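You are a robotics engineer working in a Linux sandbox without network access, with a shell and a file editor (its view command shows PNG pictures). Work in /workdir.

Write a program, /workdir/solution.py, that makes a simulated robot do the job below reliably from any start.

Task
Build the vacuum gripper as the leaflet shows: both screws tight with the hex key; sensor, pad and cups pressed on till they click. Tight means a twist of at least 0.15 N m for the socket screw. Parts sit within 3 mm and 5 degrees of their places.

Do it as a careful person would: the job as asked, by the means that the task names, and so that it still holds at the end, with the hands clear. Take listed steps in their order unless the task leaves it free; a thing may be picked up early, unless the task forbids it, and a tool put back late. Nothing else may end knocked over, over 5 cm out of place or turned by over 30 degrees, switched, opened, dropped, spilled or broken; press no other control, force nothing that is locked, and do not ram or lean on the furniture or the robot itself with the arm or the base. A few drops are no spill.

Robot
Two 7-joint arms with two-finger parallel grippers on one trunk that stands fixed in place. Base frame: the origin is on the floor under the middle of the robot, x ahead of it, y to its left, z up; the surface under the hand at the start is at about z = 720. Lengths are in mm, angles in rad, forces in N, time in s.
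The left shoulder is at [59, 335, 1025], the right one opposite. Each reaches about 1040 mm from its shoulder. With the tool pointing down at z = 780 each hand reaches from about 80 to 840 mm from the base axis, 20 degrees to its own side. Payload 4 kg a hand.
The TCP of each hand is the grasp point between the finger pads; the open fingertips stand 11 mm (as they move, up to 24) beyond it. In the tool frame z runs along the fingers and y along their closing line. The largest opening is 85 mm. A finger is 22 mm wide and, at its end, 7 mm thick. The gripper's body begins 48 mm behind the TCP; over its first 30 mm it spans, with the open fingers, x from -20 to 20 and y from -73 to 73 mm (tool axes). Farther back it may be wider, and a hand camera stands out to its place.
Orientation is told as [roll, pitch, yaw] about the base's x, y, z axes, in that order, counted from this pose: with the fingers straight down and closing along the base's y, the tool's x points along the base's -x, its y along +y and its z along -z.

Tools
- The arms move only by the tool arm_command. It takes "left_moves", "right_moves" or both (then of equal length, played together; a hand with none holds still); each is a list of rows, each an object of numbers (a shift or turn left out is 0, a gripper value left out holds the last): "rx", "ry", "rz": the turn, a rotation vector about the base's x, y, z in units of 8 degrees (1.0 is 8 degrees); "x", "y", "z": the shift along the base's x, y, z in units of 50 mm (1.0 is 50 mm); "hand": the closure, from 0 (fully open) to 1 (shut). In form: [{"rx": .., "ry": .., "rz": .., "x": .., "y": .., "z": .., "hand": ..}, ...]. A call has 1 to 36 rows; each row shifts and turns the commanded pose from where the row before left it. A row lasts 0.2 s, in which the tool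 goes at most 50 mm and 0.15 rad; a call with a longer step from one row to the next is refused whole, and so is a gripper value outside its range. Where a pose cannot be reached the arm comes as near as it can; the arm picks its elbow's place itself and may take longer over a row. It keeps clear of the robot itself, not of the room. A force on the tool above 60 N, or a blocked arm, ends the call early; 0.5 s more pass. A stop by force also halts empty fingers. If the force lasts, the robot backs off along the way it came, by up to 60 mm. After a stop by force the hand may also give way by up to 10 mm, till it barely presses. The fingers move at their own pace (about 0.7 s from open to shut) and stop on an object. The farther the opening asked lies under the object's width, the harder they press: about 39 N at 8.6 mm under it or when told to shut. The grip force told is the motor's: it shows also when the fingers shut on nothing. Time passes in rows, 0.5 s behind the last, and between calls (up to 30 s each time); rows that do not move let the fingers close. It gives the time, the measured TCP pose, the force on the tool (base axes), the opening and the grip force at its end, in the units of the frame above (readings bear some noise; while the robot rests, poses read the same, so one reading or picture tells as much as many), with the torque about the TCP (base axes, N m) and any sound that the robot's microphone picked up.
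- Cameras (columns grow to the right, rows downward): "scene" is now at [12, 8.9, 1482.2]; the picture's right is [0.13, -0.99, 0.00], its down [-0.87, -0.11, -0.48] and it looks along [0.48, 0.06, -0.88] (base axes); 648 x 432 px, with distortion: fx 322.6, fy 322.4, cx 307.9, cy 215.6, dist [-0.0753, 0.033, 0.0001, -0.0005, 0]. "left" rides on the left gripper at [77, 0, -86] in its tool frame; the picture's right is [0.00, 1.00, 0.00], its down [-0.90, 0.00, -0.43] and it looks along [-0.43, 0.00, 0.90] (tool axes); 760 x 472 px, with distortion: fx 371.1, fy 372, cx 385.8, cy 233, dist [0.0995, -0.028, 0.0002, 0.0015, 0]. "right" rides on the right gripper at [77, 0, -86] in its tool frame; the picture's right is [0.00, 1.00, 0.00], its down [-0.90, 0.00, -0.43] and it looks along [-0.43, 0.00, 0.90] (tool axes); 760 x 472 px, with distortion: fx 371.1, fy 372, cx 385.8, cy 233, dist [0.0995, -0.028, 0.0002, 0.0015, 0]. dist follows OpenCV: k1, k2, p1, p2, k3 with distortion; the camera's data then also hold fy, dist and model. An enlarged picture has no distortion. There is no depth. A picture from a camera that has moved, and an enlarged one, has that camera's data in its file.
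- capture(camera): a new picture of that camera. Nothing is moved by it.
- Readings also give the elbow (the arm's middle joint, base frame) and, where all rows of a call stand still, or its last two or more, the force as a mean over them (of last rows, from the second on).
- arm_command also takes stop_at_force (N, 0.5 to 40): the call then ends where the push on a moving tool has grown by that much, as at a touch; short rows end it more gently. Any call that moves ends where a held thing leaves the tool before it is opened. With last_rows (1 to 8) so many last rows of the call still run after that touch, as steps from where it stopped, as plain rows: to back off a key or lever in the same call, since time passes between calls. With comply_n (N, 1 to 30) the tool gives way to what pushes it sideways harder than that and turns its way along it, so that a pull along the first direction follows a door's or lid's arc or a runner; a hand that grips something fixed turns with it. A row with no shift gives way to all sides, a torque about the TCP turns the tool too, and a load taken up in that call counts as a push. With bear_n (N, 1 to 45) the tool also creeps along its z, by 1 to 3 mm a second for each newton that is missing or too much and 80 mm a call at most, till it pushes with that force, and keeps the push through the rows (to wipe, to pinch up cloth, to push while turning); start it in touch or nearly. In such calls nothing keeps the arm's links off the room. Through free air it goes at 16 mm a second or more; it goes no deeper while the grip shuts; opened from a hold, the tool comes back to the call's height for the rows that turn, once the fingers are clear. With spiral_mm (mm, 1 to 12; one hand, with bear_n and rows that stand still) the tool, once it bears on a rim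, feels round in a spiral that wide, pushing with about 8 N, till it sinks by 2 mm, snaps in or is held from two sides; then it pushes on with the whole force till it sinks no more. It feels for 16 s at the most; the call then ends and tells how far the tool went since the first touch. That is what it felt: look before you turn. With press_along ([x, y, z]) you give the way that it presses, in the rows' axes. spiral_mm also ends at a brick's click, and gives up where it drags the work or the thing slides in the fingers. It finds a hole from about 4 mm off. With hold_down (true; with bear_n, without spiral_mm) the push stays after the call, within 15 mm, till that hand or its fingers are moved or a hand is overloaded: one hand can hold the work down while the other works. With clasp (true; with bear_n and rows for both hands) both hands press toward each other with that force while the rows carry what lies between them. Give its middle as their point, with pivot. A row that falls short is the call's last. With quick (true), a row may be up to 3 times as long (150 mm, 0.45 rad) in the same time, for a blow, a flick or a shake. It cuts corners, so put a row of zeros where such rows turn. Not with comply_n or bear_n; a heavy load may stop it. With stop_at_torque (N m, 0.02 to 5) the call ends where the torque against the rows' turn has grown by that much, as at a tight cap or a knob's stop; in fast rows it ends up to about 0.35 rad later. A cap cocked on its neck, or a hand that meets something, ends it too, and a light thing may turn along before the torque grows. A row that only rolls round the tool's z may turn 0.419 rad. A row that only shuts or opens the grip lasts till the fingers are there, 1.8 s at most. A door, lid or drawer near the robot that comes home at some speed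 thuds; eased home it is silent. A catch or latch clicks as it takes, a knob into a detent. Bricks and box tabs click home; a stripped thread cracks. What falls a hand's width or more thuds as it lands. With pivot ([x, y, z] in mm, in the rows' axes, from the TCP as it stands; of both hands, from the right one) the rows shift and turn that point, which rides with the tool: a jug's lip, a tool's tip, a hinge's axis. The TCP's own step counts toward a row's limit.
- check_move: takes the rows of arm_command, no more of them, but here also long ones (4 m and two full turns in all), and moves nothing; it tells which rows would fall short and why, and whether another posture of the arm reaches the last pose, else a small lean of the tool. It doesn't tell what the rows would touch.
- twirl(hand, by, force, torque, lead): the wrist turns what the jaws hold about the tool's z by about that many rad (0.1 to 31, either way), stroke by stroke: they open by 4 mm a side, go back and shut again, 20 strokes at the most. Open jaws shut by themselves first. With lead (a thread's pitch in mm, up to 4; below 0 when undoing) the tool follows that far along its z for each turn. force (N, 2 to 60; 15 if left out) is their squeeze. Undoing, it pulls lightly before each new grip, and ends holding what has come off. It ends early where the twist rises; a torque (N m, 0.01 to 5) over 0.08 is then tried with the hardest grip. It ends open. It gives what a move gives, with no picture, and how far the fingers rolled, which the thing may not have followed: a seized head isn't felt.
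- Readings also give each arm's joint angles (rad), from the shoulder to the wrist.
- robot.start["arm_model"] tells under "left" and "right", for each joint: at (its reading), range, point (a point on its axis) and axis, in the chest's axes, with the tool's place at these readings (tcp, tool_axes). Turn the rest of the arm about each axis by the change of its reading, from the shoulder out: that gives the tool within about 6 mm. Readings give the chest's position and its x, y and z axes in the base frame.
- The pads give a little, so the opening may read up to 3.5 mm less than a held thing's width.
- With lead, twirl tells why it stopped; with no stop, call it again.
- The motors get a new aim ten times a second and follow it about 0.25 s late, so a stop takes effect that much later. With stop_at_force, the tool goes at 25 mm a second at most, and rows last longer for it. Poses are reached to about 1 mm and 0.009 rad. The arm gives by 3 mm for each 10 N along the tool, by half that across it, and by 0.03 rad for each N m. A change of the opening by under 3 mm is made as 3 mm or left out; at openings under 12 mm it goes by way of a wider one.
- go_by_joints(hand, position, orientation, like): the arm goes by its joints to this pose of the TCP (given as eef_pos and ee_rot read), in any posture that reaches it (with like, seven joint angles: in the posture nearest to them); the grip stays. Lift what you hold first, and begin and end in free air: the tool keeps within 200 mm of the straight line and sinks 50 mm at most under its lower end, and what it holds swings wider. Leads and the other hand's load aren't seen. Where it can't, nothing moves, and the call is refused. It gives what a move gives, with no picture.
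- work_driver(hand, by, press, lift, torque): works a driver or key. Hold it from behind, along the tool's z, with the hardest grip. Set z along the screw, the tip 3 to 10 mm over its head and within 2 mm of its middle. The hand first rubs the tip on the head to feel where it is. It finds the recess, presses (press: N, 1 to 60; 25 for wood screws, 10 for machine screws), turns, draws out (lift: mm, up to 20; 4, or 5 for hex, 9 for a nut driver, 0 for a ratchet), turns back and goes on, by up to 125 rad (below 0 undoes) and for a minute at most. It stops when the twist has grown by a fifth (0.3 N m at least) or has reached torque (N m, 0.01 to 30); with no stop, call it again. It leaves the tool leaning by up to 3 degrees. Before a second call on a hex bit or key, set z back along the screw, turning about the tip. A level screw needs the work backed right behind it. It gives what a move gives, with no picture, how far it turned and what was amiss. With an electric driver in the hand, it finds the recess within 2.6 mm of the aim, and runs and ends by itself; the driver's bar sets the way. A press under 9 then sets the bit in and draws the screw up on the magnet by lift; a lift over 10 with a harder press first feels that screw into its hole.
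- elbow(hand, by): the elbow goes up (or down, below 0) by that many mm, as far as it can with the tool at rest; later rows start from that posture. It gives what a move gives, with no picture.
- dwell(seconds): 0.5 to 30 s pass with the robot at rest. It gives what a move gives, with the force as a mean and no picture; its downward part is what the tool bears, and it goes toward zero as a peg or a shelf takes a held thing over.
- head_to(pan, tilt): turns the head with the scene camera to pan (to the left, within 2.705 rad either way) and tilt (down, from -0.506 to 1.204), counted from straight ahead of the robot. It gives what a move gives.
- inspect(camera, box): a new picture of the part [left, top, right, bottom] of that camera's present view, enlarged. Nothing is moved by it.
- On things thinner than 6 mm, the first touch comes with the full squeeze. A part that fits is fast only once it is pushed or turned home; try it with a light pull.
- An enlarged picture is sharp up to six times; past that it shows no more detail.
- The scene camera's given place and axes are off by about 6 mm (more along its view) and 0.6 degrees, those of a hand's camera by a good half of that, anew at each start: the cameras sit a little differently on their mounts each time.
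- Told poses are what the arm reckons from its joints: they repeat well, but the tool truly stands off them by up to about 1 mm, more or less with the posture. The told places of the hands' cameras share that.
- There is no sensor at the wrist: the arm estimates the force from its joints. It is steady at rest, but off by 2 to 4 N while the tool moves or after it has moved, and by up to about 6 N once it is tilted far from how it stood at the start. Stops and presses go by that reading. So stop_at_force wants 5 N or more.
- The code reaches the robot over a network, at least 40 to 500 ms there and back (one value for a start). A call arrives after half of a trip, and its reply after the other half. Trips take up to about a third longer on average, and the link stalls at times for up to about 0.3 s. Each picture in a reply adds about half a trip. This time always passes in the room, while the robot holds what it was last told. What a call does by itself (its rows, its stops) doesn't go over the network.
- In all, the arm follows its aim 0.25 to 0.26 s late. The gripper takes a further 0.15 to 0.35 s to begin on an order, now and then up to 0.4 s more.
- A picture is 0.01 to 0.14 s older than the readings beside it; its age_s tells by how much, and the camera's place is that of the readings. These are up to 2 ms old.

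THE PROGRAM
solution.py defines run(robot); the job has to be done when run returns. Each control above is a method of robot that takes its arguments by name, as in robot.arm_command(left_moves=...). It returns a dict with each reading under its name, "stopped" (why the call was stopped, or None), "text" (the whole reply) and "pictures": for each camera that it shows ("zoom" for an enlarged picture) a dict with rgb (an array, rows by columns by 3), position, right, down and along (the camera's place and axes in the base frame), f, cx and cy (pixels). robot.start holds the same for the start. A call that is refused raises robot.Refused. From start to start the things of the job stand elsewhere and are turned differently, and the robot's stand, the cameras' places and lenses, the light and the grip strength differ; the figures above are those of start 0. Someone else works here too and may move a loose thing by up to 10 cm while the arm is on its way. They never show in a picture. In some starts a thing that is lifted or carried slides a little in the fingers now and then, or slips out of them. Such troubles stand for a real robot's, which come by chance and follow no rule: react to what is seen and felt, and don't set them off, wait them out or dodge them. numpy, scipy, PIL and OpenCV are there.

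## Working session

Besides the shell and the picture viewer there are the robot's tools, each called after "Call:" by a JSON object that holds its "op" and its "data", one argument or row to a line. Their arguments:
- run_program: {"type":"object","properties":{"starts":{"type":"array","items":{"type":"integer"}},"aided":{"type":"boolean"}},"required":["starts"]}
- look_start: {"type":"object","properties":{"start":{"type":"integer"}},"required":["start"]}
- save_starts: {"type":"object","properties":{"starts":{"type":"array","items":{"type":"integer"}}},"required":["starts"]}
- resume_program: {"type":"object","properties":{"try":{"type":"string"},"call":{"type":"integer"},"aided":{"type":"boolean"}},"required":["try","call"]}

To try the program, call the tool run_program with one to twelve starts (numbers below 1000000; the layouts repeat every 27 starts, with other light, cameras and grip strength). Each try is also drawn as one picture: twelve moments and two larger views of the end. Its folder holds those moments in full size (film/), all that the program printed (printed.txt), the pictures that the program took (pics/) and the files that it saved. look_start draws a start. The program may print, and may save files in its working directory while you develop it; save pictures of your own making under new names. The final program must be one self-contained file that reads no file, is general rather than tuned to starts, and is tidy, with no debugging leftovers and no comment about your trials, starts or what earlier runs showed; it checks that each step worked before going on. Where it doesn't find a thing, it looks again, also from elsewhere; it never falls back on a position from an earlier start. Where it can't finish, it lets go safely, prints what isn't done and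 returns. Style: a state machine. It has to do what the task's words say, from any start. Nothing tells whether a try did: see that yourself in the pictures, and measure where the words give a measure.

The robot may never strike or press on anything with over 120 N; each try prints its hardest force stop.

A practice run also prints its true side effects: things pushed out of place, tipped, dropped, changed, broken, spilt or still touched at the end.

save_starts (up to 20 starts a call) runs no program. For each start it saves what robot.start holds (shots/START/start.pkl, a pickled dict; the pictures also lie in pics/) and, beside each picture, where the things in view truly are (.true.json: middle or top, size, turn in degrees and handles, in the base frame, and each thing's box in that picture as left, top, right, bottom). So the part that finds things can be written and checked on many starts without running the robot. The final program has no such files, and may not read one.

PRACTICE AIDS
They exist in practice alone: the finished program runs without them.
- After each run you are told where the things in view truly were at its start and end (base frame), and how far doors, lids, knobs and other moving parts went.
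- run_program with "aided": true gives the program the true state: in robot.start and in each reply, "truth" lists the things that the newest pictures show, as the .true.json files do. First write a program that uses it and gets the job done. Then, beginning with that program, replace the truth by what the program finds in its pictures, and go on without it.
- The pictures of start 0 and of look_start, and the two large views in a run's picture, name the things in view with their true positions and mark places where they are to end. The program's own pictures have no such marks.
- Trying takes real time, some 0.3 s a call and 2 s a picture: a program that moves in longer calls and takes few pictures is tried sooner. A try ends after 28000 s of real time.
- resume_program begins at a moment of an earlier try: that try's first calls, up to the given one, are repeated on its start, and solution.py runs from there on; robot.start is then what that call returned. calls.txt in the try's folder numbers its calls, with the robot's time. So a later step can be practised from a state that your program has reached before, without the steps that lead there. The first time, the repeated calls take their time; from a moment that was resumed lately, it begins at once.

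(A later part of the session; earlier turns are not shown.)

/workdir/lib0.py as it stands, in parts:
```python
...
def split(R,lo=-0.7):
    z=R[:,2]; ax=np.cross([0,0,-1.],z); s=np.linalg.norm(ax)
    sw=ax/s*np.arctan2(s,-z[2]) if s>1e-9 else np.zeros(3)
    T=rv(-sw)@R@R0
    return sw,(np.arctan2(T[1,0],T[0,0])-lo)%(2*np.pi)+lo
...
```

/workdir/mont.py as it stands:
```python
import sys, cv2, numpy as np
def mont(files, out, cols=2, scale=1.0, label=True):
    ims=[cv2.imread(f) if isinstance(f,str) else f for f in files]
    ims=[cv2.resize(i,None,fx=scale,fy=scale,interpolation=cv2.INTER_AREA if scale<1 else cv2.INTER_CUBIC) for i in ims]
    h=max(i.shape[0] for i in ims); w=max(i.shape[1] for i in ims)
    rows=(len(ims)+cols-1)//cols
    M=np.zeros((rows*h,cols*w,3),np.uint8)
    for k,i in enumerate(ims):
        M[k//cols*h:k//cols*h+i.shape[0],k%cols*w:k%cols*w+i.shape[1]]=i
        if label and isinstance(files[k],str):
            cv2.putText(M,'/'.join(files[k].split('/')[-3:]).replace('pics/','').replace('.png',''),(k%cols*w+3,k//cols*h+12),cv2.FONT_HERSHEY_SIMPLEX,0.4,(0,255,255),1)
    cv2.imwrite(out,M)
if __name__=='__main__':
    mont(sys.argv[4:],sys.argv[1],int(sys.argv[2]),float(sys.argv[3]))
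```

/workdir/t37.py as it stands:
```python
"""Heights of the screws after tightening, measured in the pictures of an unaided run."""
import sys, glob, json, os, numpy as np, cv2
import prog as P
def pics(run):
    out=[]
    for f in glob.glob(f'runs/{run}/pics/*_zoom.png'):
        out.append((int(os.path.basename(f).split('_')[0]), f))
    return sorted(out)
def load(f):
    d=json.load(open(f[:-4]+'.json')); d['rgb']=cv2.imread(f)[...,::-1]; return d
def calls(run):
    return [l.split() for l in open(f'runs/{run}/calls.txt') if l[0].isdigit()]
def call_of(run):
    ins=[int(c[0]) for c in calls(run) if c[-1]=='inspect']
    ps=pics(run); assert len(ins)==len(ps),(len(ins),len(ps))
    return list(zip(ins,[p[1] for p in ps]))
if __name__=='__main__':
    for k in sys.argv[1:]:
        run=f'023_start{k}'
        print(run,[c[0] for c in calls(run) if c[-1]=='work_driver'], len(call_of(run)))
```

Call:
{"op": "run_program", "data": {
  "starts": [610008,629017,648026,667036,686045,705054,724063,743073,762109,781122,800133,819143]
}}

```text
start 610008: the program ran to its end; ended at 1869 s after 1047 calls; force stops 0; side effects: none; picture: runs/032_start610008/film.png
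truly, at the start (base frame, mm): flange gasket middle [525.0, -180.0, 736.0], turned -90.0 degrees; gripper plate middle [638.0, -212.0, 753.0], turned 178.0 degrees; stem spring middle [640.0, 393.0, 728.0], turned 51.0 degrees; guide collar middle [679.0, 130.0, 729.0], turned 28.0 degrees; stem spring middle [692.0, 72.0, 728.0], turned -134.0 degrees; guide collar middle [683.0, -57.0, 725.0], turned -177.0 degrees; stem spring middle [511.0, -38.0, 728.0], turned 165.0 degrees; guide collar middle [642.0, 42.0, 733.0], turned 131.0 degrees; stem spring middle [684.0, 19.0, 728.0], turned 75.0 degrees; guide collar middle [387.0, 223.0, 725.0], turned -115.0 degrees; lifting pad middle [400.0, 387.0, 733.0], turned -143.0 degrees; cell sensor middle [606.0, 238.0, 734.0], turned -62.0 degrees; socket screw middle [620.0, -85.0, 725.0], turned 160.0 degrees; socket screw middle [524.0, -288.0, 725.0], turned -49.0 degrees; suction cup middle [739.0, 199.0, 729.0], turned 168.0 degrees; suction cup middle [375.0, 85.0, 729.0], turned 90.0 degrees
truly, at the end (base frame, mm): flange gasket middle [595.0, 20.0, 767.0], turned -90.0 degrees; gripper plate middle [595.0, 18.0, 790.0], turned -90.0 degrees; stem spring middle [545.0, -31.0, 785.0], turned 9.0 degrees; guide collar middle [645.0, 70.0, 798.0], turned 96.0 degrees; stem spring middle [645.0, 70.0, 785.0], turned -135.0 degrees; guide collar middle [644.0, -30.0, 798.0], turned -157.0 degrees; stem spring middle [545.0, 69.0, 785.0], turned -159.0 degrees; guide collar middle [545.0, 70.0, 798.0], turned 92.0 degrees; stem spring middle [645.0, -31.0, 785.0], turned 27.0 degrees; guide collar middle [545.0, -30.0, 798.0], turned -132.0 degrees; lifting pad middle [595.0, 20.0, 803.0], turned -174.0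 degrees; cell sensor middle [594.0, -33.0, 782.0], turned -106.0 degrees; socket screw middle [574.0, 20.0, 770.0], turned 149.0 degrees; suction cup middle [645.0, 70.0, 813.0], turned -142.0 degrees; suction cup middle [644.0, -30.0, 813.0], turned 53.0 degrees; suction cup middle [544.0, -30.0, 813.0], turned 172.0 degrees
pick: the fingers did not get the screw
pick: the pad is not seen where it was
The gripper is built.

start 629017: the program ran to its end; ended at 2133 s after 1176 calls; force stops 0; side effects: none; picture: runs/032_start629017/film.png
truly, at the start (base frame, mm): flange gasket middle [598.0, -225.0, 736.0], turned -88.0 degrees; gripper plate middle [723.0, -344.0, 744.0], turned -13.0 degrees; stem spring middle [562.0, 53.0, 728.0], turned -35.0 degrees; guide collar middle [536.0, 274.0, 731.0], turned -95.0 degrees; stem spring middle [709.0, 315.0, 728.0], turned 9.0 degrees; guide collar middle [720.0, -114.0, 725.0], turned 165.0 degrees; stem spring middle [709.0, 26.0, 728.0], turned 65.0 degrees; guide collar middle [760.0, -34.0, 725.0], turned -68.0 degrees; stem spring middle [701.0, 132.0, 734.0], turned 71.0 degrees; guide collar middle [588.0, 131.0, 731.0], turned -159.0 degrees; lifting pad middle [790.0, 332.0, 733.0], turned 115.0 degrees; cell sensor middle [489.0, 34.0, 728.0], turned -163.0 degrees; socket screw middle [560.0, -71.0, 725.0], turned 82.0 degrees; socket screw middle [669.0, -115.0, 725.0], turned -91.0 degrees; suction cup middle [455.0, 194.0, 729.0], turned -62.0 degrees; suction cup middle [741.0, -76.0, 729.0], turned -178.0 degrees
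truly, at the end (base frame, mm): flange gasket middle [645.0, -30.0, 767.0], turned -90.0 degrees; gripper plate middle [645.0, -33.0, 790.0], turned -90.0 degrees; stem spring middle [695.0, -80.0, 785.0], turned -11.0 degrees; guide collar middle [595.0, -81.0, 798.0], turned -154.0 degrees; stem spring middle [595.0, -81.0, 785.0], turned -35.0 degrees; guide collar middle [695.0, -80.0, 798.0], turned -134.0 degrees; stem spring middle [595.0, 19.0, 785.0], turned 43.0 degrees; guide collar middle [694.0, 19.0, 798.0], turned -47.0 degrees; stem spring middle [695.0, 20.0, 785.0], turned 13.0 degrees; guide collar middle [595.0, 19.0, 798.0], turned 157.0 degrees; lifting pad middle [645.0, -31.0, 803.0], turned 90.0 degrees; cell sensor middle [645.0, -84.0, 782.0], turned 80.0 degrees; socket screw middle [666.0, -30.0, 770.0], turned -142.0 degrees; socket screw middle [624.0, -30.0, 770.0], turned -137.0 degrees; suction cup middle [595.0, -81.0, 813.0], turned -87.0 degrees; suction cup middle [694.0, 19.0, 813.0], turned -162.0 degrees
insert: the screw does not go into its place
insert: the fingers have closed further on the part
pick: the fingers have closed further on the part
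The gripper is built.

start 648026: the program ran to its end; ended at 1708 s after 955 calls; force stops 0; side effects: none; picture: runs/032_start648026/film.png
truly, at the start (base frame, mm): flange gasket middle [575.0, -280.0, 736.0], turned -90.0 degrees; gripper plate middle [677.0, -213.0, 749.0], turned -85.0 degrees; stem spring middle [567.0, 186.0, 734.0], turned -52.0 degrees; guide collar middle [561.0, -60.0, 725.0], turned 127.0 degrees; stem spring middle [425.0, -33.0, 728.0], turned 27.0 degrees; guide collar middle [689.0, 142.0, 731.0], turned -152.0 degrees; stem spring middle [528.0, -109.0, 728.0], turned -127.0 degrees; guide collar middle [400.0, 48.0, 725.0], turned -95.0 degrees; stem spring middle [644.0, 193.0, 734.0], turned -31.0 degrees; guide collar middle [725.0, -105.0, 725.0], turned 9.0 degrees; lifting pad middle [618.0, 333.0, 733.0], turned -81.0 degrees; cell sensor middle [584.0, 93.0, 734.0], turned -115.0 degrees; socket screw middle [574.0, -208.0, 729.0], turned 126.0 degrees; socket screw middle [708.0, -444.0, 725.0], turned -79.0 degrees; suction cup middle [868.0, 170.0, 729.0], turned -39.0 degrees; suction cup middle [657.0, 85.0, 735.0], turned 77.0 degrees
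truly, at the end (base frame, mm): flange gasket middle [645.0, -81.0, 767.0], turned -90.0 degrees; gripper plate middle [645.0, -83.0, 790.0], turned -90.0 degrees; stem spring middle [595.0, -31.0, 785.0], turned -87.0 degrees; guide collar middle [695.0, -131.0, 798.0], turned 134.0 degrees; stem spring middle [696.0, -131.0, 785.0], turned -11.0 degrees; guide collar middle [595.0, -31.0, 798.0], turned -172.0 degrees; stem spring middle [695.0, -31.0, 785.0], turned -93.0 degrees; guide collar middle [595.0, -131.0, 798.0], turned -117.0 degrees; stem spring middle [595.0, -131.0, 785.0], turned -70.0 degrees; guide collar middle [695.0, -31.0, 798.0], turned 22.0 degrees; lifting pad middle [645.0, -81.0, 803.0], turned -115.0 degrees; cell sensor middle [645.0, -134.0, 782.0], turned 82.0 degrees; socket screw middle [666.0, -80.0, 770.0], turned -175.0 degrees; socket screw middle [624.0, -80.0, 770.0], turned 147.0 degrees; suction cup middle [595.0, -131.0, 813.0], turned -85.0 degrees; suction cup middle [695.0, -131.0, 813.0], turned 21.0 degrees
The gripper is built.

start 667036: the program ran to its end; ended at 2324 s after 1047 calls; force stops 0; side effects: none; picture: runs/032_start667036/film.png
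truly, at the start (base frame, mm): flange gasket middle [534.0, -188.0, 736.0], turned -92.0 degrees; gripper plate middle [467.0, -116.0, 748.0], turned 65.0 degrees; stem spring middle [632.0, -56.0, 728.0], turned -10.0 degrees; guide collar middle [534.0, 397.0, 725.0], turned -84.0 degrees; stem spring middle [611.0, 154.0, 734.0], turned -121.0 degrees; guide collar middle [604.0, -114.0, 731.0], turned -179.0 degrees; stem spring middle [390.0, 140.0, 728.0], turned -28.0 degrees; guide collar middle [459.0, 47.0, 725.0], turned -109.0 degrees; stem spring middle [701.0, 202.0, 734.0], turned 84.0 degrees; guide collar middle [678.0, 299.0, 731.0], turned -101.0 degrees; lifting pad middle [698.0, -9.0, 733.0], turned 159.0 degrees; cell sensor middle [670.0, 69.0, 728.0], turned 39.0 degrees; socket screw middle [500.0, -306.0, 725.0], turned 115.0 degrees; socket screw middle [647.0, -89.0, 725.0], turned 62.0 degrees; suction cup middle [609.0, 398.0, 729.0], turned -134.0 degrees; suction cup middle [479.0, 95.0, 729.0], turned 130.0 degrees
truly, at the end (base frame, mm): flange gasket middle [595.0, 20.0, 767.0], turned -90.0 degrees; gripper plate middle [595.0, 19.0, 790.0], turned -90.0 degrees; stem spring middle [645.0, -29.0, 785.0], turned -82.0 degrees; guide collar middle [544.0, -30.0, 798.0], turned -117.0 degrees; stem spring middle [645.0, 70.0, 785.0], turned 167.0 degrees; guide collar middle [645.0, 71.0, 798.0], turned -163.0 degrees; stem spring middle [545.0, 71.0, 785.0], turned -31.0 degrees; guide collar middle [644.0, -29.0, 798.0], turned -116.0 degrees; stem spring middle [545.0, -30.0, 785.0], turned 29.0 degrees; guide collar middle [544.0, 71.0, 798.0], turned -173.0 degrees; lifting pad middle [595.0, 21.0, 803.0], turned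 164.0 degrees; cell sensor middle [595.0, -32.0, 782.0], turned 90.0 degrees; socket screw middle [574.0, 20.0, 770.0], turned 61.0 degrees; socket screw middle [616.0, 20.0, 770.0], turned 69.0 degrees; suction cup middle [544.0, 70.0, 813.0], turned -168.0 degrees; suction cup middle [645.0, -29.0, 813.0], turned 109.0 degrees
check: the screw at (21, 0) does not sit right
insert: the fingers have closed further on the part
The gripper is built.

start 686045: the program ran to its end; ended at 1874 s after 995 calls; force stops 0; side effects: none; picture: runs/032_start686045/film.png
truly, at the start (base frame, mm): flange gasket middle [559.0, -189.0, 734.0], turned -90.0 degrees; gripper plate middle [605.0, -50.0, 748.0], turned 178.0 degrees; stem spring middle [714.0, 94.0, 728.0], turned 28.0 degrees; guide collar middle [398.0, 85.0, 725.0], turned -151.0 degrees; stem spring middle [464.0, 208.0, 728.0], turned 105.0 degrees; guide collar middle [661.0, -219.0, 731.0], turned 33.0 degrees; stem spring middle [829.0, 244.0, 728.0], turned 96.0 degrees; guide collar middle [698.0, 197.0, 731.0], turned 16.0 degrees; stem spring middle [442.0, -11.0, 728.0], turned 108.0 degrees; guide collar middle [466.0, 105.0, 725.0], turned -18.0 degrees; lifting pad middle [699.0, 421.0, 733.0], turned -137.0 degrees; cell sensor middle [674.0, 52.0, 728.0], turned 172.0 degrees; socket screw middle [660.0, -336.0, 725.0], turned 1.0 degrees; socket screw middle [652.0, -139.0, 731.0], turned 37.0 degrees; suction cup middle [514.0, 170.0, 735.0], turned -98.0 degrees; suction cup middle [505.0, 57.0, 729.0], turned 64.0 degrees
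truly, at the end (base frame, mm): flange gasket middle [595.0, 21.0, 767.0], turned -89.0 degrees; gripper plate middle [595.0, 18.0, 790.0], turned -91.0 degrees; stem spring middle [647.0, 70.0, 785.0], turned 16.0 degrees; guide collar middle [544.0, -29.0, 798.0], turned -165.0 degrees; stem spring middle [546.0, 71.0, 785.0], turned 105.0 degrees; guide collar middle [644.0, -31.0, 798.0], turned -19.0 degrees; stem spring middle [545.0, -30.0, 785.0], turned 99.0 degrees; guide collar middle [646.0, 69.0, 798.0], turned -21.0 degrees; stem spring middle [644.0, -31.0, 785.0], turned 141.0 degrees; guide collar middle [546.0, 71.0, 798.0], turned -19.0 degrees; lifting pad middle [595.0, 20.0, 803.0], turned -177.0 degrees; cell sensor middle [594.0, -33.0, 782.0], turned -59.0 degrees; socket screw middle [574.0, 20.0, 770.0], turned 158.0 degrees; socket screw middle [616.0, 20.0, 770.0], turned -89.0 degrees; suction cup middle [546.0, 71.0, 813.0], turned -79.0 degrees; suction cup middle [644.0, -31.0, 813.0], turned 56.0 degrees
insert: the fingers have closed further on the part
pick: the fingers have closed further on the part
The gripper is built.

start 705054: the program ran to its end; ended at 2154 s after 1044 calls; force stops 0; side effects: none; picture: runs/032_start705054/film.png
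truly, at the start (base frame, mm): flange gasket middle [525.0, -280.0, 736.0], turned -90.0 degrees; gripper plate middle [625.0, -223.0, 750.0], turned 32.0 degrees; stem spring middle [582.0, 91.0, 734.0], turned -19.0 degrees; guide collar middle [712.0, 44.0, 728.0], turned -92.0 degrees; stem spring middle [568.0, 279.0, 728.0], turned -35.0 degrees; guide collar middle [641.0, 30.0, 729.0], turned -177.0 degrees; stem spring middle [506.0, -20.0, 728.0], turned -177.0 degrees; guide collar middle [493.0, -133.0, 725.0], turned -108.0 degrees; stem spring middle [549.0, 126.0, 734.0], turned 153.0 degrees; guide collar middle [587.0, 157.0, 731.0], turned -162.0 degrees; lifting pad middle [723.0, 211.0, 737.0], turned -88.0 degrees; cell sensor middle [484.0, 18.0, 728.0], turned -175.0 degrees; socket screw middle [654.0, -512.0, 725.0], turned -10.0 degrees; socket screw middle [489.0, -370.0, 725.0], turned 172.0 degrees; suction cup middle [373.0, 52.0, 729.0], turned -155.0 degrees; suction cup middle [529.0, 83.0, 735.0], turned 46.0 degrees
truly, at the end (base frame, mm): flange gasket middle [595.0, -80.0, 767.0], turned -90.0 degrees; gripper plate middle [595.0, -82.0, 790.0], turned -90.0 degrees; stem spring middle [646.0, -31.0, 785.0], turned -81.0 degrees; guide collar middle [545.0, -30.0, 798.0], turned -94.0 degrees; stem spring middle [545.0, -130.0, 785.0], turned -59.0 degrees; guide collar middle [645.0, -30.0, 798.0], turned 41.0 degrees; stem spring middle [644.0, -130.0, 785.0], turned -141.0 degrees; guide collar middle [645.0, -131.0, 798.0], turned -76.0 degrees; stem spring middle [546.0, -30.0, 785.0], turned 121.0 degrees; guide collar middle [545.0, -130.0, 798.0], turned 180.0 degrees; lifting pad middle [595.0, -80.0, 803.0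], turned 153.0 degrees; cell sensor middle [595.0, -133.0, 782.0], turned 89.0 degrees; socket screw middle [574.0, -80.0, 770.0], turned 157.0 degrees; suction cup middle [545.0, -30.0, 813.0], turned -174.0 degrees; suction cup middle [645.0, -131.0, 813.0], turned -11.0 degrees; suction cup middle [645.0, -31.0, 813.0], turned -104.0 degrees
pick: the fingers did not get the screw
tighten: the key has slid in the fingers
The gripper is built.

start 724063: the program ran to its end; ended at 1995 s after 1072 calls; force stops 0; side effects: none; picture: runs/032_start724063/film.png
truly, at the start (base frame, mm): flange gasket middle [523.0, -237.0, 736.0], turned -91.0 degrees; gripper plate middle [648.0, -232.0, 755.0], turned -94.0 degrees; stem spring middle [663.0, 162.0, 734.0], turned 97.0 degrees; guide collar middle [655.0, 9.0, 728.0], turned 89.0 degrees; stem spring middle [507.0, 41.0, 728.0], turned -97.0 degrees; guide collar middle [708.0, 32.0, 725.0], turned -91.0 degrees; stem spring middle [550.0, -57.0, 736.0], turned -124.0 degrees; guide collar middle [506.0, -88.0, 725.0], turned -61.0 degrees; stem spring middle [425.0, 27.0, 728.0], turned -61.0 degrees; guide collar middle [442.0, 68.0, 725.0], turned -62.0 degrees; lifting pad middle [704.0, 309.0, 737.0], turned 149.0 degrees; cell sensor middle [595.0, 339.0, 728.0], turned -150.0 degrees; socket screw middle [449.0, -320.0, 725.0], turned 172.0 degrees; socket screw middle [628.0, -356.0, 725.0], turned 144.0 degrees; suction cup middle [377.0, 74.0, 729.0], turned 13.0 degrees; suction cup middle [477.0, -14.0, 729.0], turned -84.0 degrees
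truly, at the end (base frame, mm): flange gasket middle [595.0, -30.0, 767.0], turned -90.0 degrees; gripper plate middle [595.0, -32.0, 790.0], turned -90.0 degrees; stem spring middle [645.0, -80.0, 785.0], turned 115.0 degrees; guide collar middle [545.0, -81.0, 798.0], turned 138.0 degrees; stem spring middle [645.0, 20.0, 785.0], turned -100.0 degrees; guide collar middle [645.0, 19.0, 798.0], turned -123.0 degrees; stem spring middle [545.0, -81.0, 785.0], turned 173.0 degrees; guide collar middle [645.0, -81.0, 798.0], turned -13.0 degrees; stem spring middle [546.0, 19.0, 785.0], turned -54.0 degrees; guide collar middle [545.0, 20.0, 798.0], turned -73.0 degrees; lifting pad middle [595.0, -31.0, 803.0], turned 38.0 degrees; cell sensor middle [595.0, -84.0, 782.0], turned -59.0 degrees; socket screw middle [616.0, -30.0, 770.0], turned -37.0 degrees; socket screw middle [574.0, -30.0, 770.0], turned -161.0 degrees; suction cup middle [545.0, 19.0, 813.0], turned -4.0 degrees; suction cup middle [645.0, -80.0, 813.0], turned -106.0 degrees
lay_down: the fingers have closed further on the part
pick: the fingers did not get the screw
pick: the fingers have closed further on the part
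The gripper is built.

start 743073: the program ran to its end; ended at 1993 s after 985 calls; force stops 0; side effects: none; picture: runs/032_start743073/film.png
truly, at the start (base frame, mm): flange gasket middle [575.0, -330.0, 736.0], turned -90.0 degrees; gripper plate middle [690.0, -332.0, 755.0], turned -90.0 degrees; stem spring middle [810.0, 137.0, 728.0], turned -147.0 degrees; guide collar middle [525.0, -138.0, 725.0], turned 142.0 degrees; stem spring middle [472.0, 54.0, 728.0], turned 18.0 degrees; guide collar middle [601.0, -128.0, 733.0], turned 85.0 degrees; stem spring middle [702.0, 138.0, 734.0], turned 140.0 degrees; guide collar middle [399.0, 61.0, 725.0], turned 35.0 degrees; stem spring middle [696.0, 87.0, 734.0], turned -86.0 degrees; guide collar middle [463.0, -97.0, 725.0], turned -139.0 degrees; lifting pad middle [630.0, -15.0, 739.0], turned 24.0 degrees; cell sensor middle [585.0, -213.0, 728.0], turned 42.0 degrees; socket screw middle [679.0, -250.0, 725.0], turned -26.0 degrees; socket screw middle [505.0, -224.0, 725.0], turned 117.0 degrees; suction cup middle [732.0, -147.0, 729.0], turned -32.0 degrees; suction cup middle [435.0, 112.0, 729.0], turned -45.0 degrees
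truly, at the end (base frame, mm): flange gasket middle [645.0, -130.0, 767.0], turned -90.0 degrees; gripper plate middle [645.0, -131.0, 790.0], turned -90.0 degrees; stem spring middle [595.0, -180.0, 785.0], turned -167.0 degrees; guide collar middle [695.0, -79.0, 798.0], turned 130.0 degrees; stem spring middle [595.0, -80.0, 785.0], turned 25.0 degrees; guide collar middle [594.0, -79.0, 798.0], turned 44.0 degrees; stem spring middle [695.0, -179.0, 785.0], turned 97.0 degrees; guide collar middle [595.0, -179.0, 798.0], turned -4.0 degrees; stem spring middle [694.0, -79.0, 785.0], turned -74.0 degrees; guide collar middle [695.0, -179.0, 798.0], turned -148.0 degrees; lifting pad middle [645.0, -130.0, 803.0], turned 14.0 degrees; cell sensor middle [645.0, -183.0, 782.0], turned -120.0 degrees; socket screw middle [666.0, -130.0, 770.0], turned 135.0 degrees; socket screw middle [624.0, -130.0, 770.0], turned 152.0 degrees; suction cup middle [695.0, -179.0, 813.0], turned -8.0 degrees; suction cup middle [595.0, -180.0, 813.0], turned -71.0 degrees
The gripper is built.

start 762109: the program ran to its end; ended at 2053 s after 1086 calls; force stops 0; side effects: none; picture: runs/032_start762109/film.png
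truly, at the start (base frame, mm): flange gasket middle [545.0, -238.0, 736.0], turned -93.0 degrees; gripper plate middle [679.0, -345.0, 745.0], turned 119.0 degrees; stem spring middle [394.0, -106.0, 728.0], turned 137.0 degrees; guide collar middle [687.0, -78.0, 725.0], turned 150.0 degrees; stem spring middle [511.0, -14.0, 728.0], turned 162.0 degrees; guide collar middle [487.0, -150.0, 725.0], turned 30.0 degrees; stem spring middle [682.0, 0.0, 728.0], turned -78.0 degrees; guide collar middle [548.0, -51.0, 733.0], turned 94.0 degrees; stem spring middle [539.0, 134.0, 734.0], turned 122.0 degrees; guide collar middle [647.0, 215.0, 731.0], turned 35.0 degrees; lifting pad middle [798.0, 280.0, 733.0], turned -150.0 degrees; cell sensor middle [428.0, 34.0, 728.0], turned 125.0 degrees; socket screw middle [631.0, -127.0, 725.0], turned 14.0 degrees; socket screw middle [574.0, -108.0, 725.0], turned 81.0 degrees; suction cup middle [474.0, -45.0, 729.0], turned -1.0 degrees; suction cup middle [504.0, 27.0, 729.0], turned 149.0 degrees
truly, at the end (base frame, mm): flange gasket middle [595.0, -30.0, 767.0], turned -90.0 degrees; gripper plate middle [595.0, -32.0, 790.0], turned -90.0 degrees; stem spring middle [545.0, 20.0, 785.0], turned 154.0 degrees; guide collar middle [645.0, 19.0, 798.0], turned 156.0 degrees; stem spring middle [645.0, -80.0, 785.0], turned -156.0 degrees; guide collar middle [645.0, -80.0, 798.0], turned -40.0 degrees; stem spring middle [646.0, 19.0, 785.0], turned -93.0 degrees; guide collar middle [545.0, -80.0, 798.0], turned 41.0 degrees; stem spring middle [544.0, -80.0, 785.0], turned -169.0 degrees; guide collar middle [545.0, 19.0, 798.0], turned 15.0 degrees; lifting pad middle [595.0, -31.0, 803.0], turned 171.0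 degrees; cell sensor middle [595.0, -84.0, 782.0], turned -76.0 degrees; socket screw middle [574.0, -30.0, 770.0], turned -27.0 degrees; socket screw middle [616.0, -30.0, 770.0], turned 67.0 degrees; suction cup middle [645.0, -81.0, 813.0], turned -19.0 degrees; suction cup middle [545.0, 20.0, 813.0], turned 168.0 degrees
insert: the fingers have closed further on the part
The gripper is built.

start 781122: the program ran to its end; ended at 1996 s after 1093 calls; force stops 0; side effects: none; picture: runs/032_start781122/film.png
truly, at the start (base frame, mm): flange gasket middle [528.0, -283.0, 736.0], turned -100.0 degrees; gripper plate middle [654.0, -280.0, 755.0], turned -92.0 degrees; stem spring middle [632.0, 84.0, 734.0], turned -68.0 degrees; guide collar middle [648.0, 178.0, 731.0], turned 100.0 degrees; stem spring middle [589.0, 275.0, 728.0], turned 81.0 degrees; guide collar middle [636.0, 125.0, 731.0], turned -171.0 degrees; stem spring middle [448.0, 267.0, 728.0], turned -42.0 degrees; guide collar middle [556.0, 120.0, 731.0], turned 84.0 degrees; stem spring middle [541.0, -180.0, 728.0], turned -41.0 degrees; guide collar middle [475.0, 212.0, 725.0], turned -20.0 degrees; lifting pad middle [476.0, -78.0, 733.0], turned -110.0 degrees; cell sensor middle [427.0, 131.0, 728.0], turned 36.0 degrees; socket screw middle [464.0, -170.0, 725.0], turned 166.0 degrees; socket screw middle [611.0, -412.0, 725.0], turned -21.0 degrees; suction cup middle [582.0, -187.0, 729.0], turned -100.0 degrees; suction cup middle [444.0, 61.0, 729.0], turned 62.0 degrees
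truly, at the end (base frame, mm): flange gasket middle [595.0, -80.0, 767.0], turned -89.0 degrees; gripper plate middle [595.0, -82.0, 790.0], turned -90.0 degrees; stem spring middle [645.0, -30.0, 785.0], turned -64.0 degrees; guide collar middle [645.0, -130.0, 798.0], turned 74.0 degrees; stem spring middle [545.0, -30.0, 785.0], turned 52.0 degrees; guide collar middle [545.0, -131.0, 798.0], turned -123.0 degrees; stem spring middle [545.0, -131.0, 785.0], turned -69.0 degrees; guide collar middle [644.0, -30.0, 798.0], turned 127.0 degrees; stem spring middle [644.0, -130.0, 785.0], turned -47.0 degrees; guide collar middle [545.0, -31.0, 798.0], turned -61.0 degrees; lifting pad middle [595.0, -80.0, 803.0], turned -114.0 degrees; cell sensor middle [595.0, -133.0, 782.0], turned 87.0 degrees; socket screw middle [616.0, -80.0, 770.0], turned -160.0 degrees; socket screw middle [574.0, -80.0, 770.0], turned -121.0 degrees; suction cup middle [644.0, -30.0, 813.0], turned -148.0 degrees; suction cup middle [544.0, -30.0, 813.0], turned 22.0 degrees
pick: the fingers have closed further on the part
lay_down: the screw is no longer in the fingers
insert: the fingers have closed further on the part
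The gripper is built.

start 800133: the program ran to its end; ended at 1934 s after 1037 calls; force stops 0; side effects: none; picture: runs/032_start800133/film.png
truly, at the start (base frame, mm): flange gasket middle [522.0, -272.0, 736.0], turned -88.0 degrees; gripper plate middle [666.0, -330.0, 750.0], turned 95.0 degrees; stem spring middle [488.0, -170.0, 728.0], turned 115.0 degrees; guide collar middle [705.0, -27.0, 725.0], turned -133.0 degrees; stem spring middle [790.0, 250.0, 728.0], turned -135.0 degrees; guide collar middle [505.0, 114.0, 731.0], turned -85.0 degrees; stem spring middle [625.0, 87.0, 734.0], turned -161.0 degrees; guide collar middle [448.0, 176.0, 725.0], turned 167.0 degrees; stem spring middle [395.0, -153.0, 728.0], turned -104.0 degrees; guide collar middle [412.0, -118.0, 725.0], turned -27.0 degrees; lifting pad middle [496.0, -54.0, 733.0], turned -157.0 degrees; cell sensor middle [756.0, 210.0, 728.0], turned -15.0 degrees; socket screw middle [627.0, -442.0, 725.0], turned -91.0 degrees; socket screw middle [519.0, -354.0, 728.0], turned -31.0 degrees; suction cup middle [684.0, -89.0, 729.0], turned -8.0 degrees; suction cup middle [725.0, 309.0, 729.0], turned -25.0 degrees
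truly, at the end (base frame, mm): flange gasket middle [595.0, -80.0, 767.0], turned -90.0 degrees; gripper plate middle [595.0, -82.0, 790.0], turned -90.0 degrees; stem spring middle [646.0, -130.0, 785.0], turned 99.0 degrees; guide collar middle [645.0, -30.0, 798.0], turned -115.0 degrees; stem spring middle [545.0, -131.0, 785.0], turned -167.0 degrees; guide collar middle [545.0, -31.0, 798.0], turned -52.0 degrees; stem spring middle [645.0, -31.0, 785.0], turned -124.0 degrees; guide collar middle [545.0, -131.0, 798.0], turned 135.0 degrees; stem spring middle [545.0, -31.0, 785.0], turned -105.0 degrees; guide collar middle [645.0, -130.0, 798.0], turned -29.0 degrees; lifting pad middle [595.0, -81.0, 803.0], turned -163.0 degrees; cell sensor middle [596.0, -134.0, 782.0], turned 96.0 degrees; socket screw middle [574.0, -80.0, 770.0], turned 115.0 degrees; socket screw middle [616.0, -80.0, 770.0], turned 93.0 degrees; suction cup middle [546.0, -131.0, 813.0], turned 16.0 degrees; suction cup middle [545.0, -31.0, 813.0], turned -64.0 degrees
The gripper is built.

start 819143: the program ran to its end; ended at 2087 s after 1099 calls; force stops 0; side effects: none; picture: runs/032_start819143/film.png
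truly, at the start (base frame, mm): flange gasket middle [575.0, -230.0, 736.0], turned -90.0 degrees; gripper plate middle [694.0, -253.0, 754.0], turned 71.0 degrees; guide collar middle [607.0, 248.0, 731.0], turned 96.0 degrees; stem spring middle [780.0, 237.0, 728.0], turned -145.0 degrees; guide collar middle [588.0, -45.0, 729.0], turned -52.0 degrees; stem spring middle [685.0, 150.0, 734.0], turned 140.0 degrees; guide collar middle [733.0, 66.0, 725.0], turned -164.0 degrees; stem spring middle [437.0, 115.0, 728.0], turned -65.0 degrees; guide collar middle [431.0, 212.0, 725.0], turned -61.0 degrees; lifting pad middle [633.0, 350.0, 733.0], turned 62.0 degrees; cell sensor middle [645.0, 46.0, 728.0], turned 53.0 degrees; socket screw middle [587.0, -322.0, 725.0], turned 106.0 degrees; suction cup middle [751.0, 106.0, 735.0], turned -136.0 degrees; suction cup middle [532.0, -22.0, 729.0], turned -168.0 degrees; suction cup middle [589.0, 60.0, 729.0], turned -58.0 degrees; suction cup middle [669.0, -86.0, 737.0], turned -156.0 degrees
truly, at the end (base frame, mm): flange gasket middle [645.0, -30.0, 767.0], turned -90.0 degrees; gripper plate middle [645.0, -33.0, 790.0], turned -90.0 degrees; guide collar middle [694.0, -80.0, 798.0], turned 68.0 degrees; stem spring middle [595.0, -81.0, 785.0], turned -176.0 degrees; guide collar middle [595.0, -80.0, 798.0], turned -72.0 degrees; stem spring middle [695.0, -81.0, 785.0], turned 118.0 degrees; guide collar middle [694.0, 20.0, 798.0], turned -110.0 degrees; stem spring middle [595.0, 19.0, 785.0], turned -57.0 degrees; guide collar middle [594.0, 20.0, 798.0], turned -70.0 degrees; lifting pad middle [645.0, -31.0, 803.0], turned 26.0 degrees; cell sensor middle [645.0, -84.0, 782.0], turned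 -173.0 degrees; socket screw middle [624.0, -30.0, 770.0], turned 53.0 degrees; suction cup middle [694.0, 19.0, 813.0], turned -152.0 degrees; suction cup middle [695.0, -81.0, 813.0], turned 173.0 degrees; suction cup middle [594.0, 19.0, 813.0], turned -34.0 degrees; suction cup middle [595.0, -81.0, 813.0], turned 125.0 degrees
pick: the screw is not seen where it was
tighten: the key has slid in the fingers
lay_down: the fingers have closed further on the part
The gripper is built.
```

```bash
cd /workdir && cmp solution.py solution_032.py && echo same; timeout 550 python3 t64.py 032; for r in runs/032_start*; do echo "${r##*start}: $(tr '\n' '|' < $r/printed.txt)"; done
```

```text
same
610008 (share, head over plate) far/near: [(1.0, -2.0), (0.42, 1.0)]
629017 (share, head over plate) far/near: [(1.0, -2.0), (0.35, 1.0)]
648026 (share, head over plate) far/near: [(0.91, -1.0), (0.48, 1.0)]
667036 (share, head over plate) far/near: [(1.0, -1.0), (0.47, 1.0)]
686045 (share, head over plate) far/near: [(0.74, -2.0), (0.18, 6.0)]
705054 (share, head over plate) far/near: [(0.81, 0.0), (0.36, 0.0)]
724063 (share, head over plate) far/near: [(0.84, 0.0), (0.44, 1.0)]
743073 (share, head over plate) far/near: [(0.96, 0.0), (0.96, 0.0)]
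762109 (share, head over plate) far/near: [(0.98, 1.0), (0.98, 1.0)]
781122 (share, head over plate) far/near: [(1.0, -2.0), (0.45, 0.0)]
800133 (share, head over plate) far/near: [(0.76, 0.0), (0.44, 1.0)]
819143 (share, head over plate) far/near: [(0.98, 0.0), (1.0, 0.0)]
610008: pick: the fingers did not get the screw|pick: the pad is not seen where it was|The gripper is built.|
629017: insert: the screw does not go into its place|insert: the fingers have closed further on the part|pick: the fingers have closed further on the part|The gripper is built.|
648026: The gripper is built.|
667036: check: the screw at (21, 0) does not sit right|insert: the fingers have closed further on the part|The gripper is built.|
686045: insert: the fingers have closed further on the part|pick: the fingers have closed further on the part|The gripper is built.|
705054: pick: the fingers did not get the screw|tighten: the key has slid in the fingers|The gripper is built.|
724063: lay_down: the fingers have closed further on the part|pick: the fingers did not get the screw|pick: the fingers have closed further on the part|The gripper is built.|
743073: The gripper is built.|
762109: insert: the fingers have closed further on the part|The gripper is built.|
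781122: pick: the fingers have closed further on the part|lay_down: the screw is no longer in the fingers|insert: the fingers have closed further on the part|The gripper is built.|
800133: The gripper is built.|
819143: pick: the screw is not seen where it was|tighten: the key has slid in the fingers|lay_down: the fingers have closed further on the part|The gripper is built.|
```

```bash
cd /workdir && python3 - <<'E'
import glob, cv2, numpy as np
from mont import mont
ims=[]
for r in sorted(glob.glob('runs/032_start*')):
    f=sorted(glob.glob(r+'/film/*.png'))[-1]; im=cv2.imread(f); h,w=im.shape[:2]
    im=cv2.resize(im[int(.08*h):int(.68*h),int(.2*w):int(.86*w)],(480,290),interpolation=cv2.INTER_CUBIC); im=np.uint8(255*(im/255.)**0.7)
    cv2.putText(im,r.split('start')[1],(5,280),0,0.7,(0,255,255),2); ims.append(im)
print(h,w)
mont(ims,'v/end.png',4,1.0)
E
grep -n -i -E "open\(|pickle|truth|import (os|sys)|TODO|debug|run 0|start [0-9]|trial" solution.py; awk 'length>120' solution.py | wc -l; grep -n "print(" solution.py
```

```text
400 640
0
2049:                print(f"{state.__name__}: {trouble}")
2242:            print(f"no {self.seat.kind.name} is found")
2386:        print("Not done: " + ", ".join(open_) if open_ else "The gripper is built.")
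```

View /workdir/v/end.png

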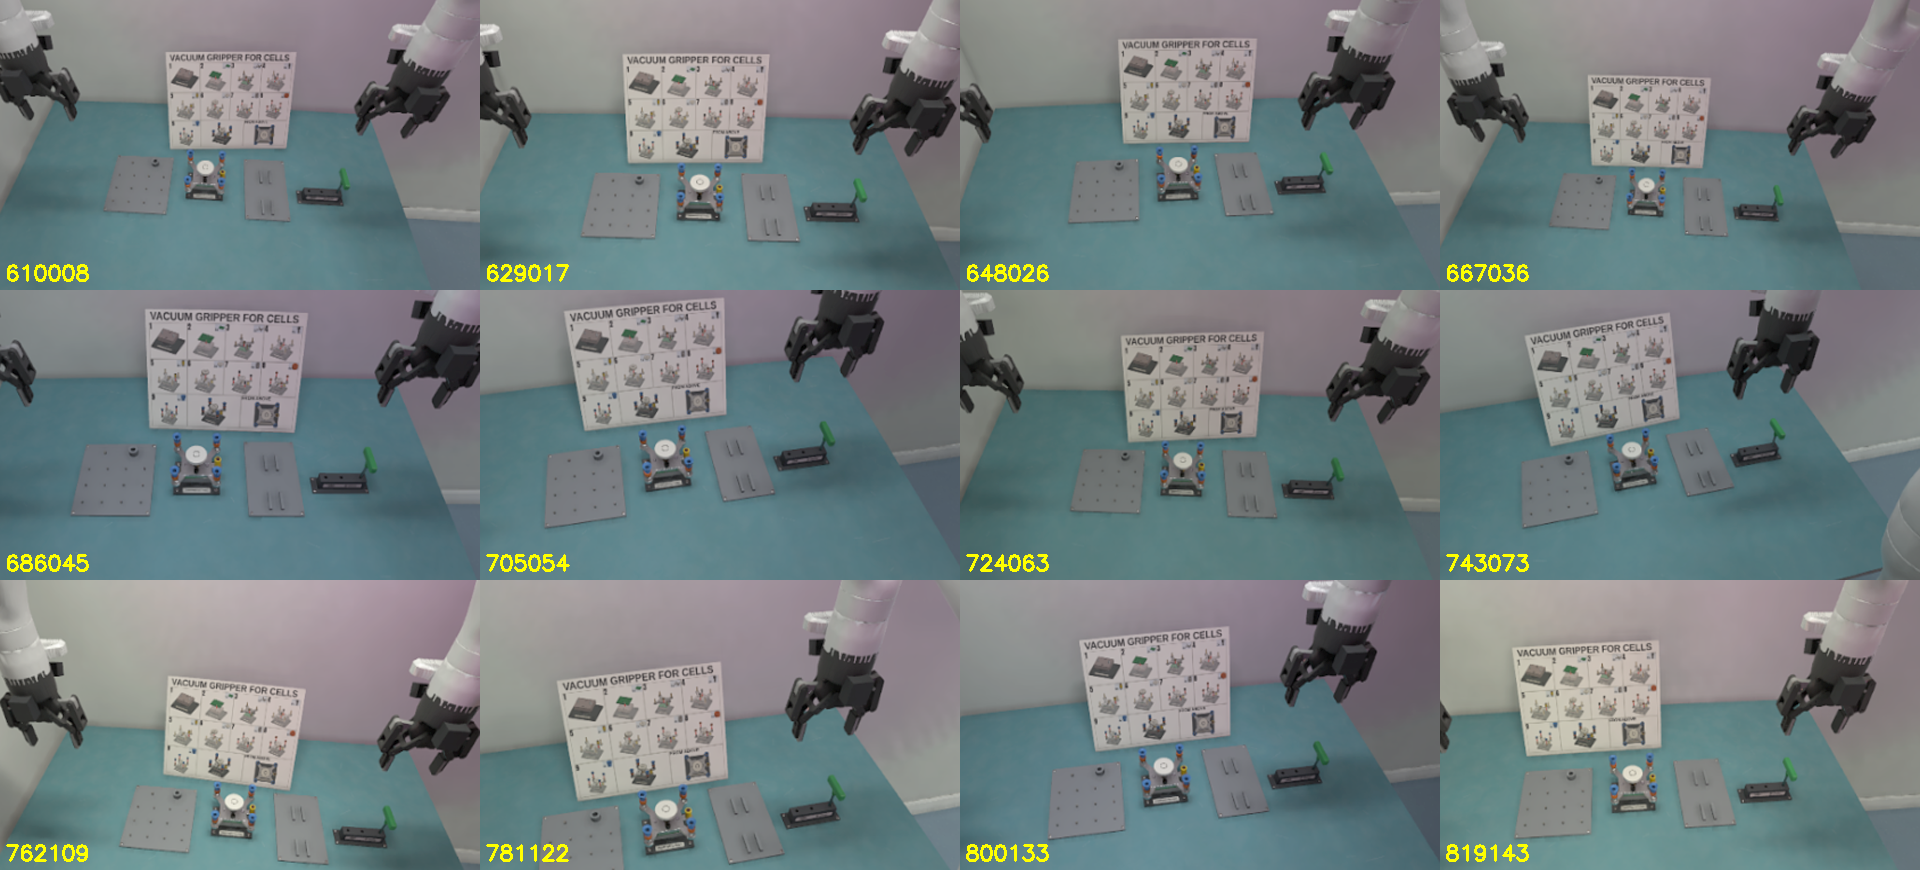

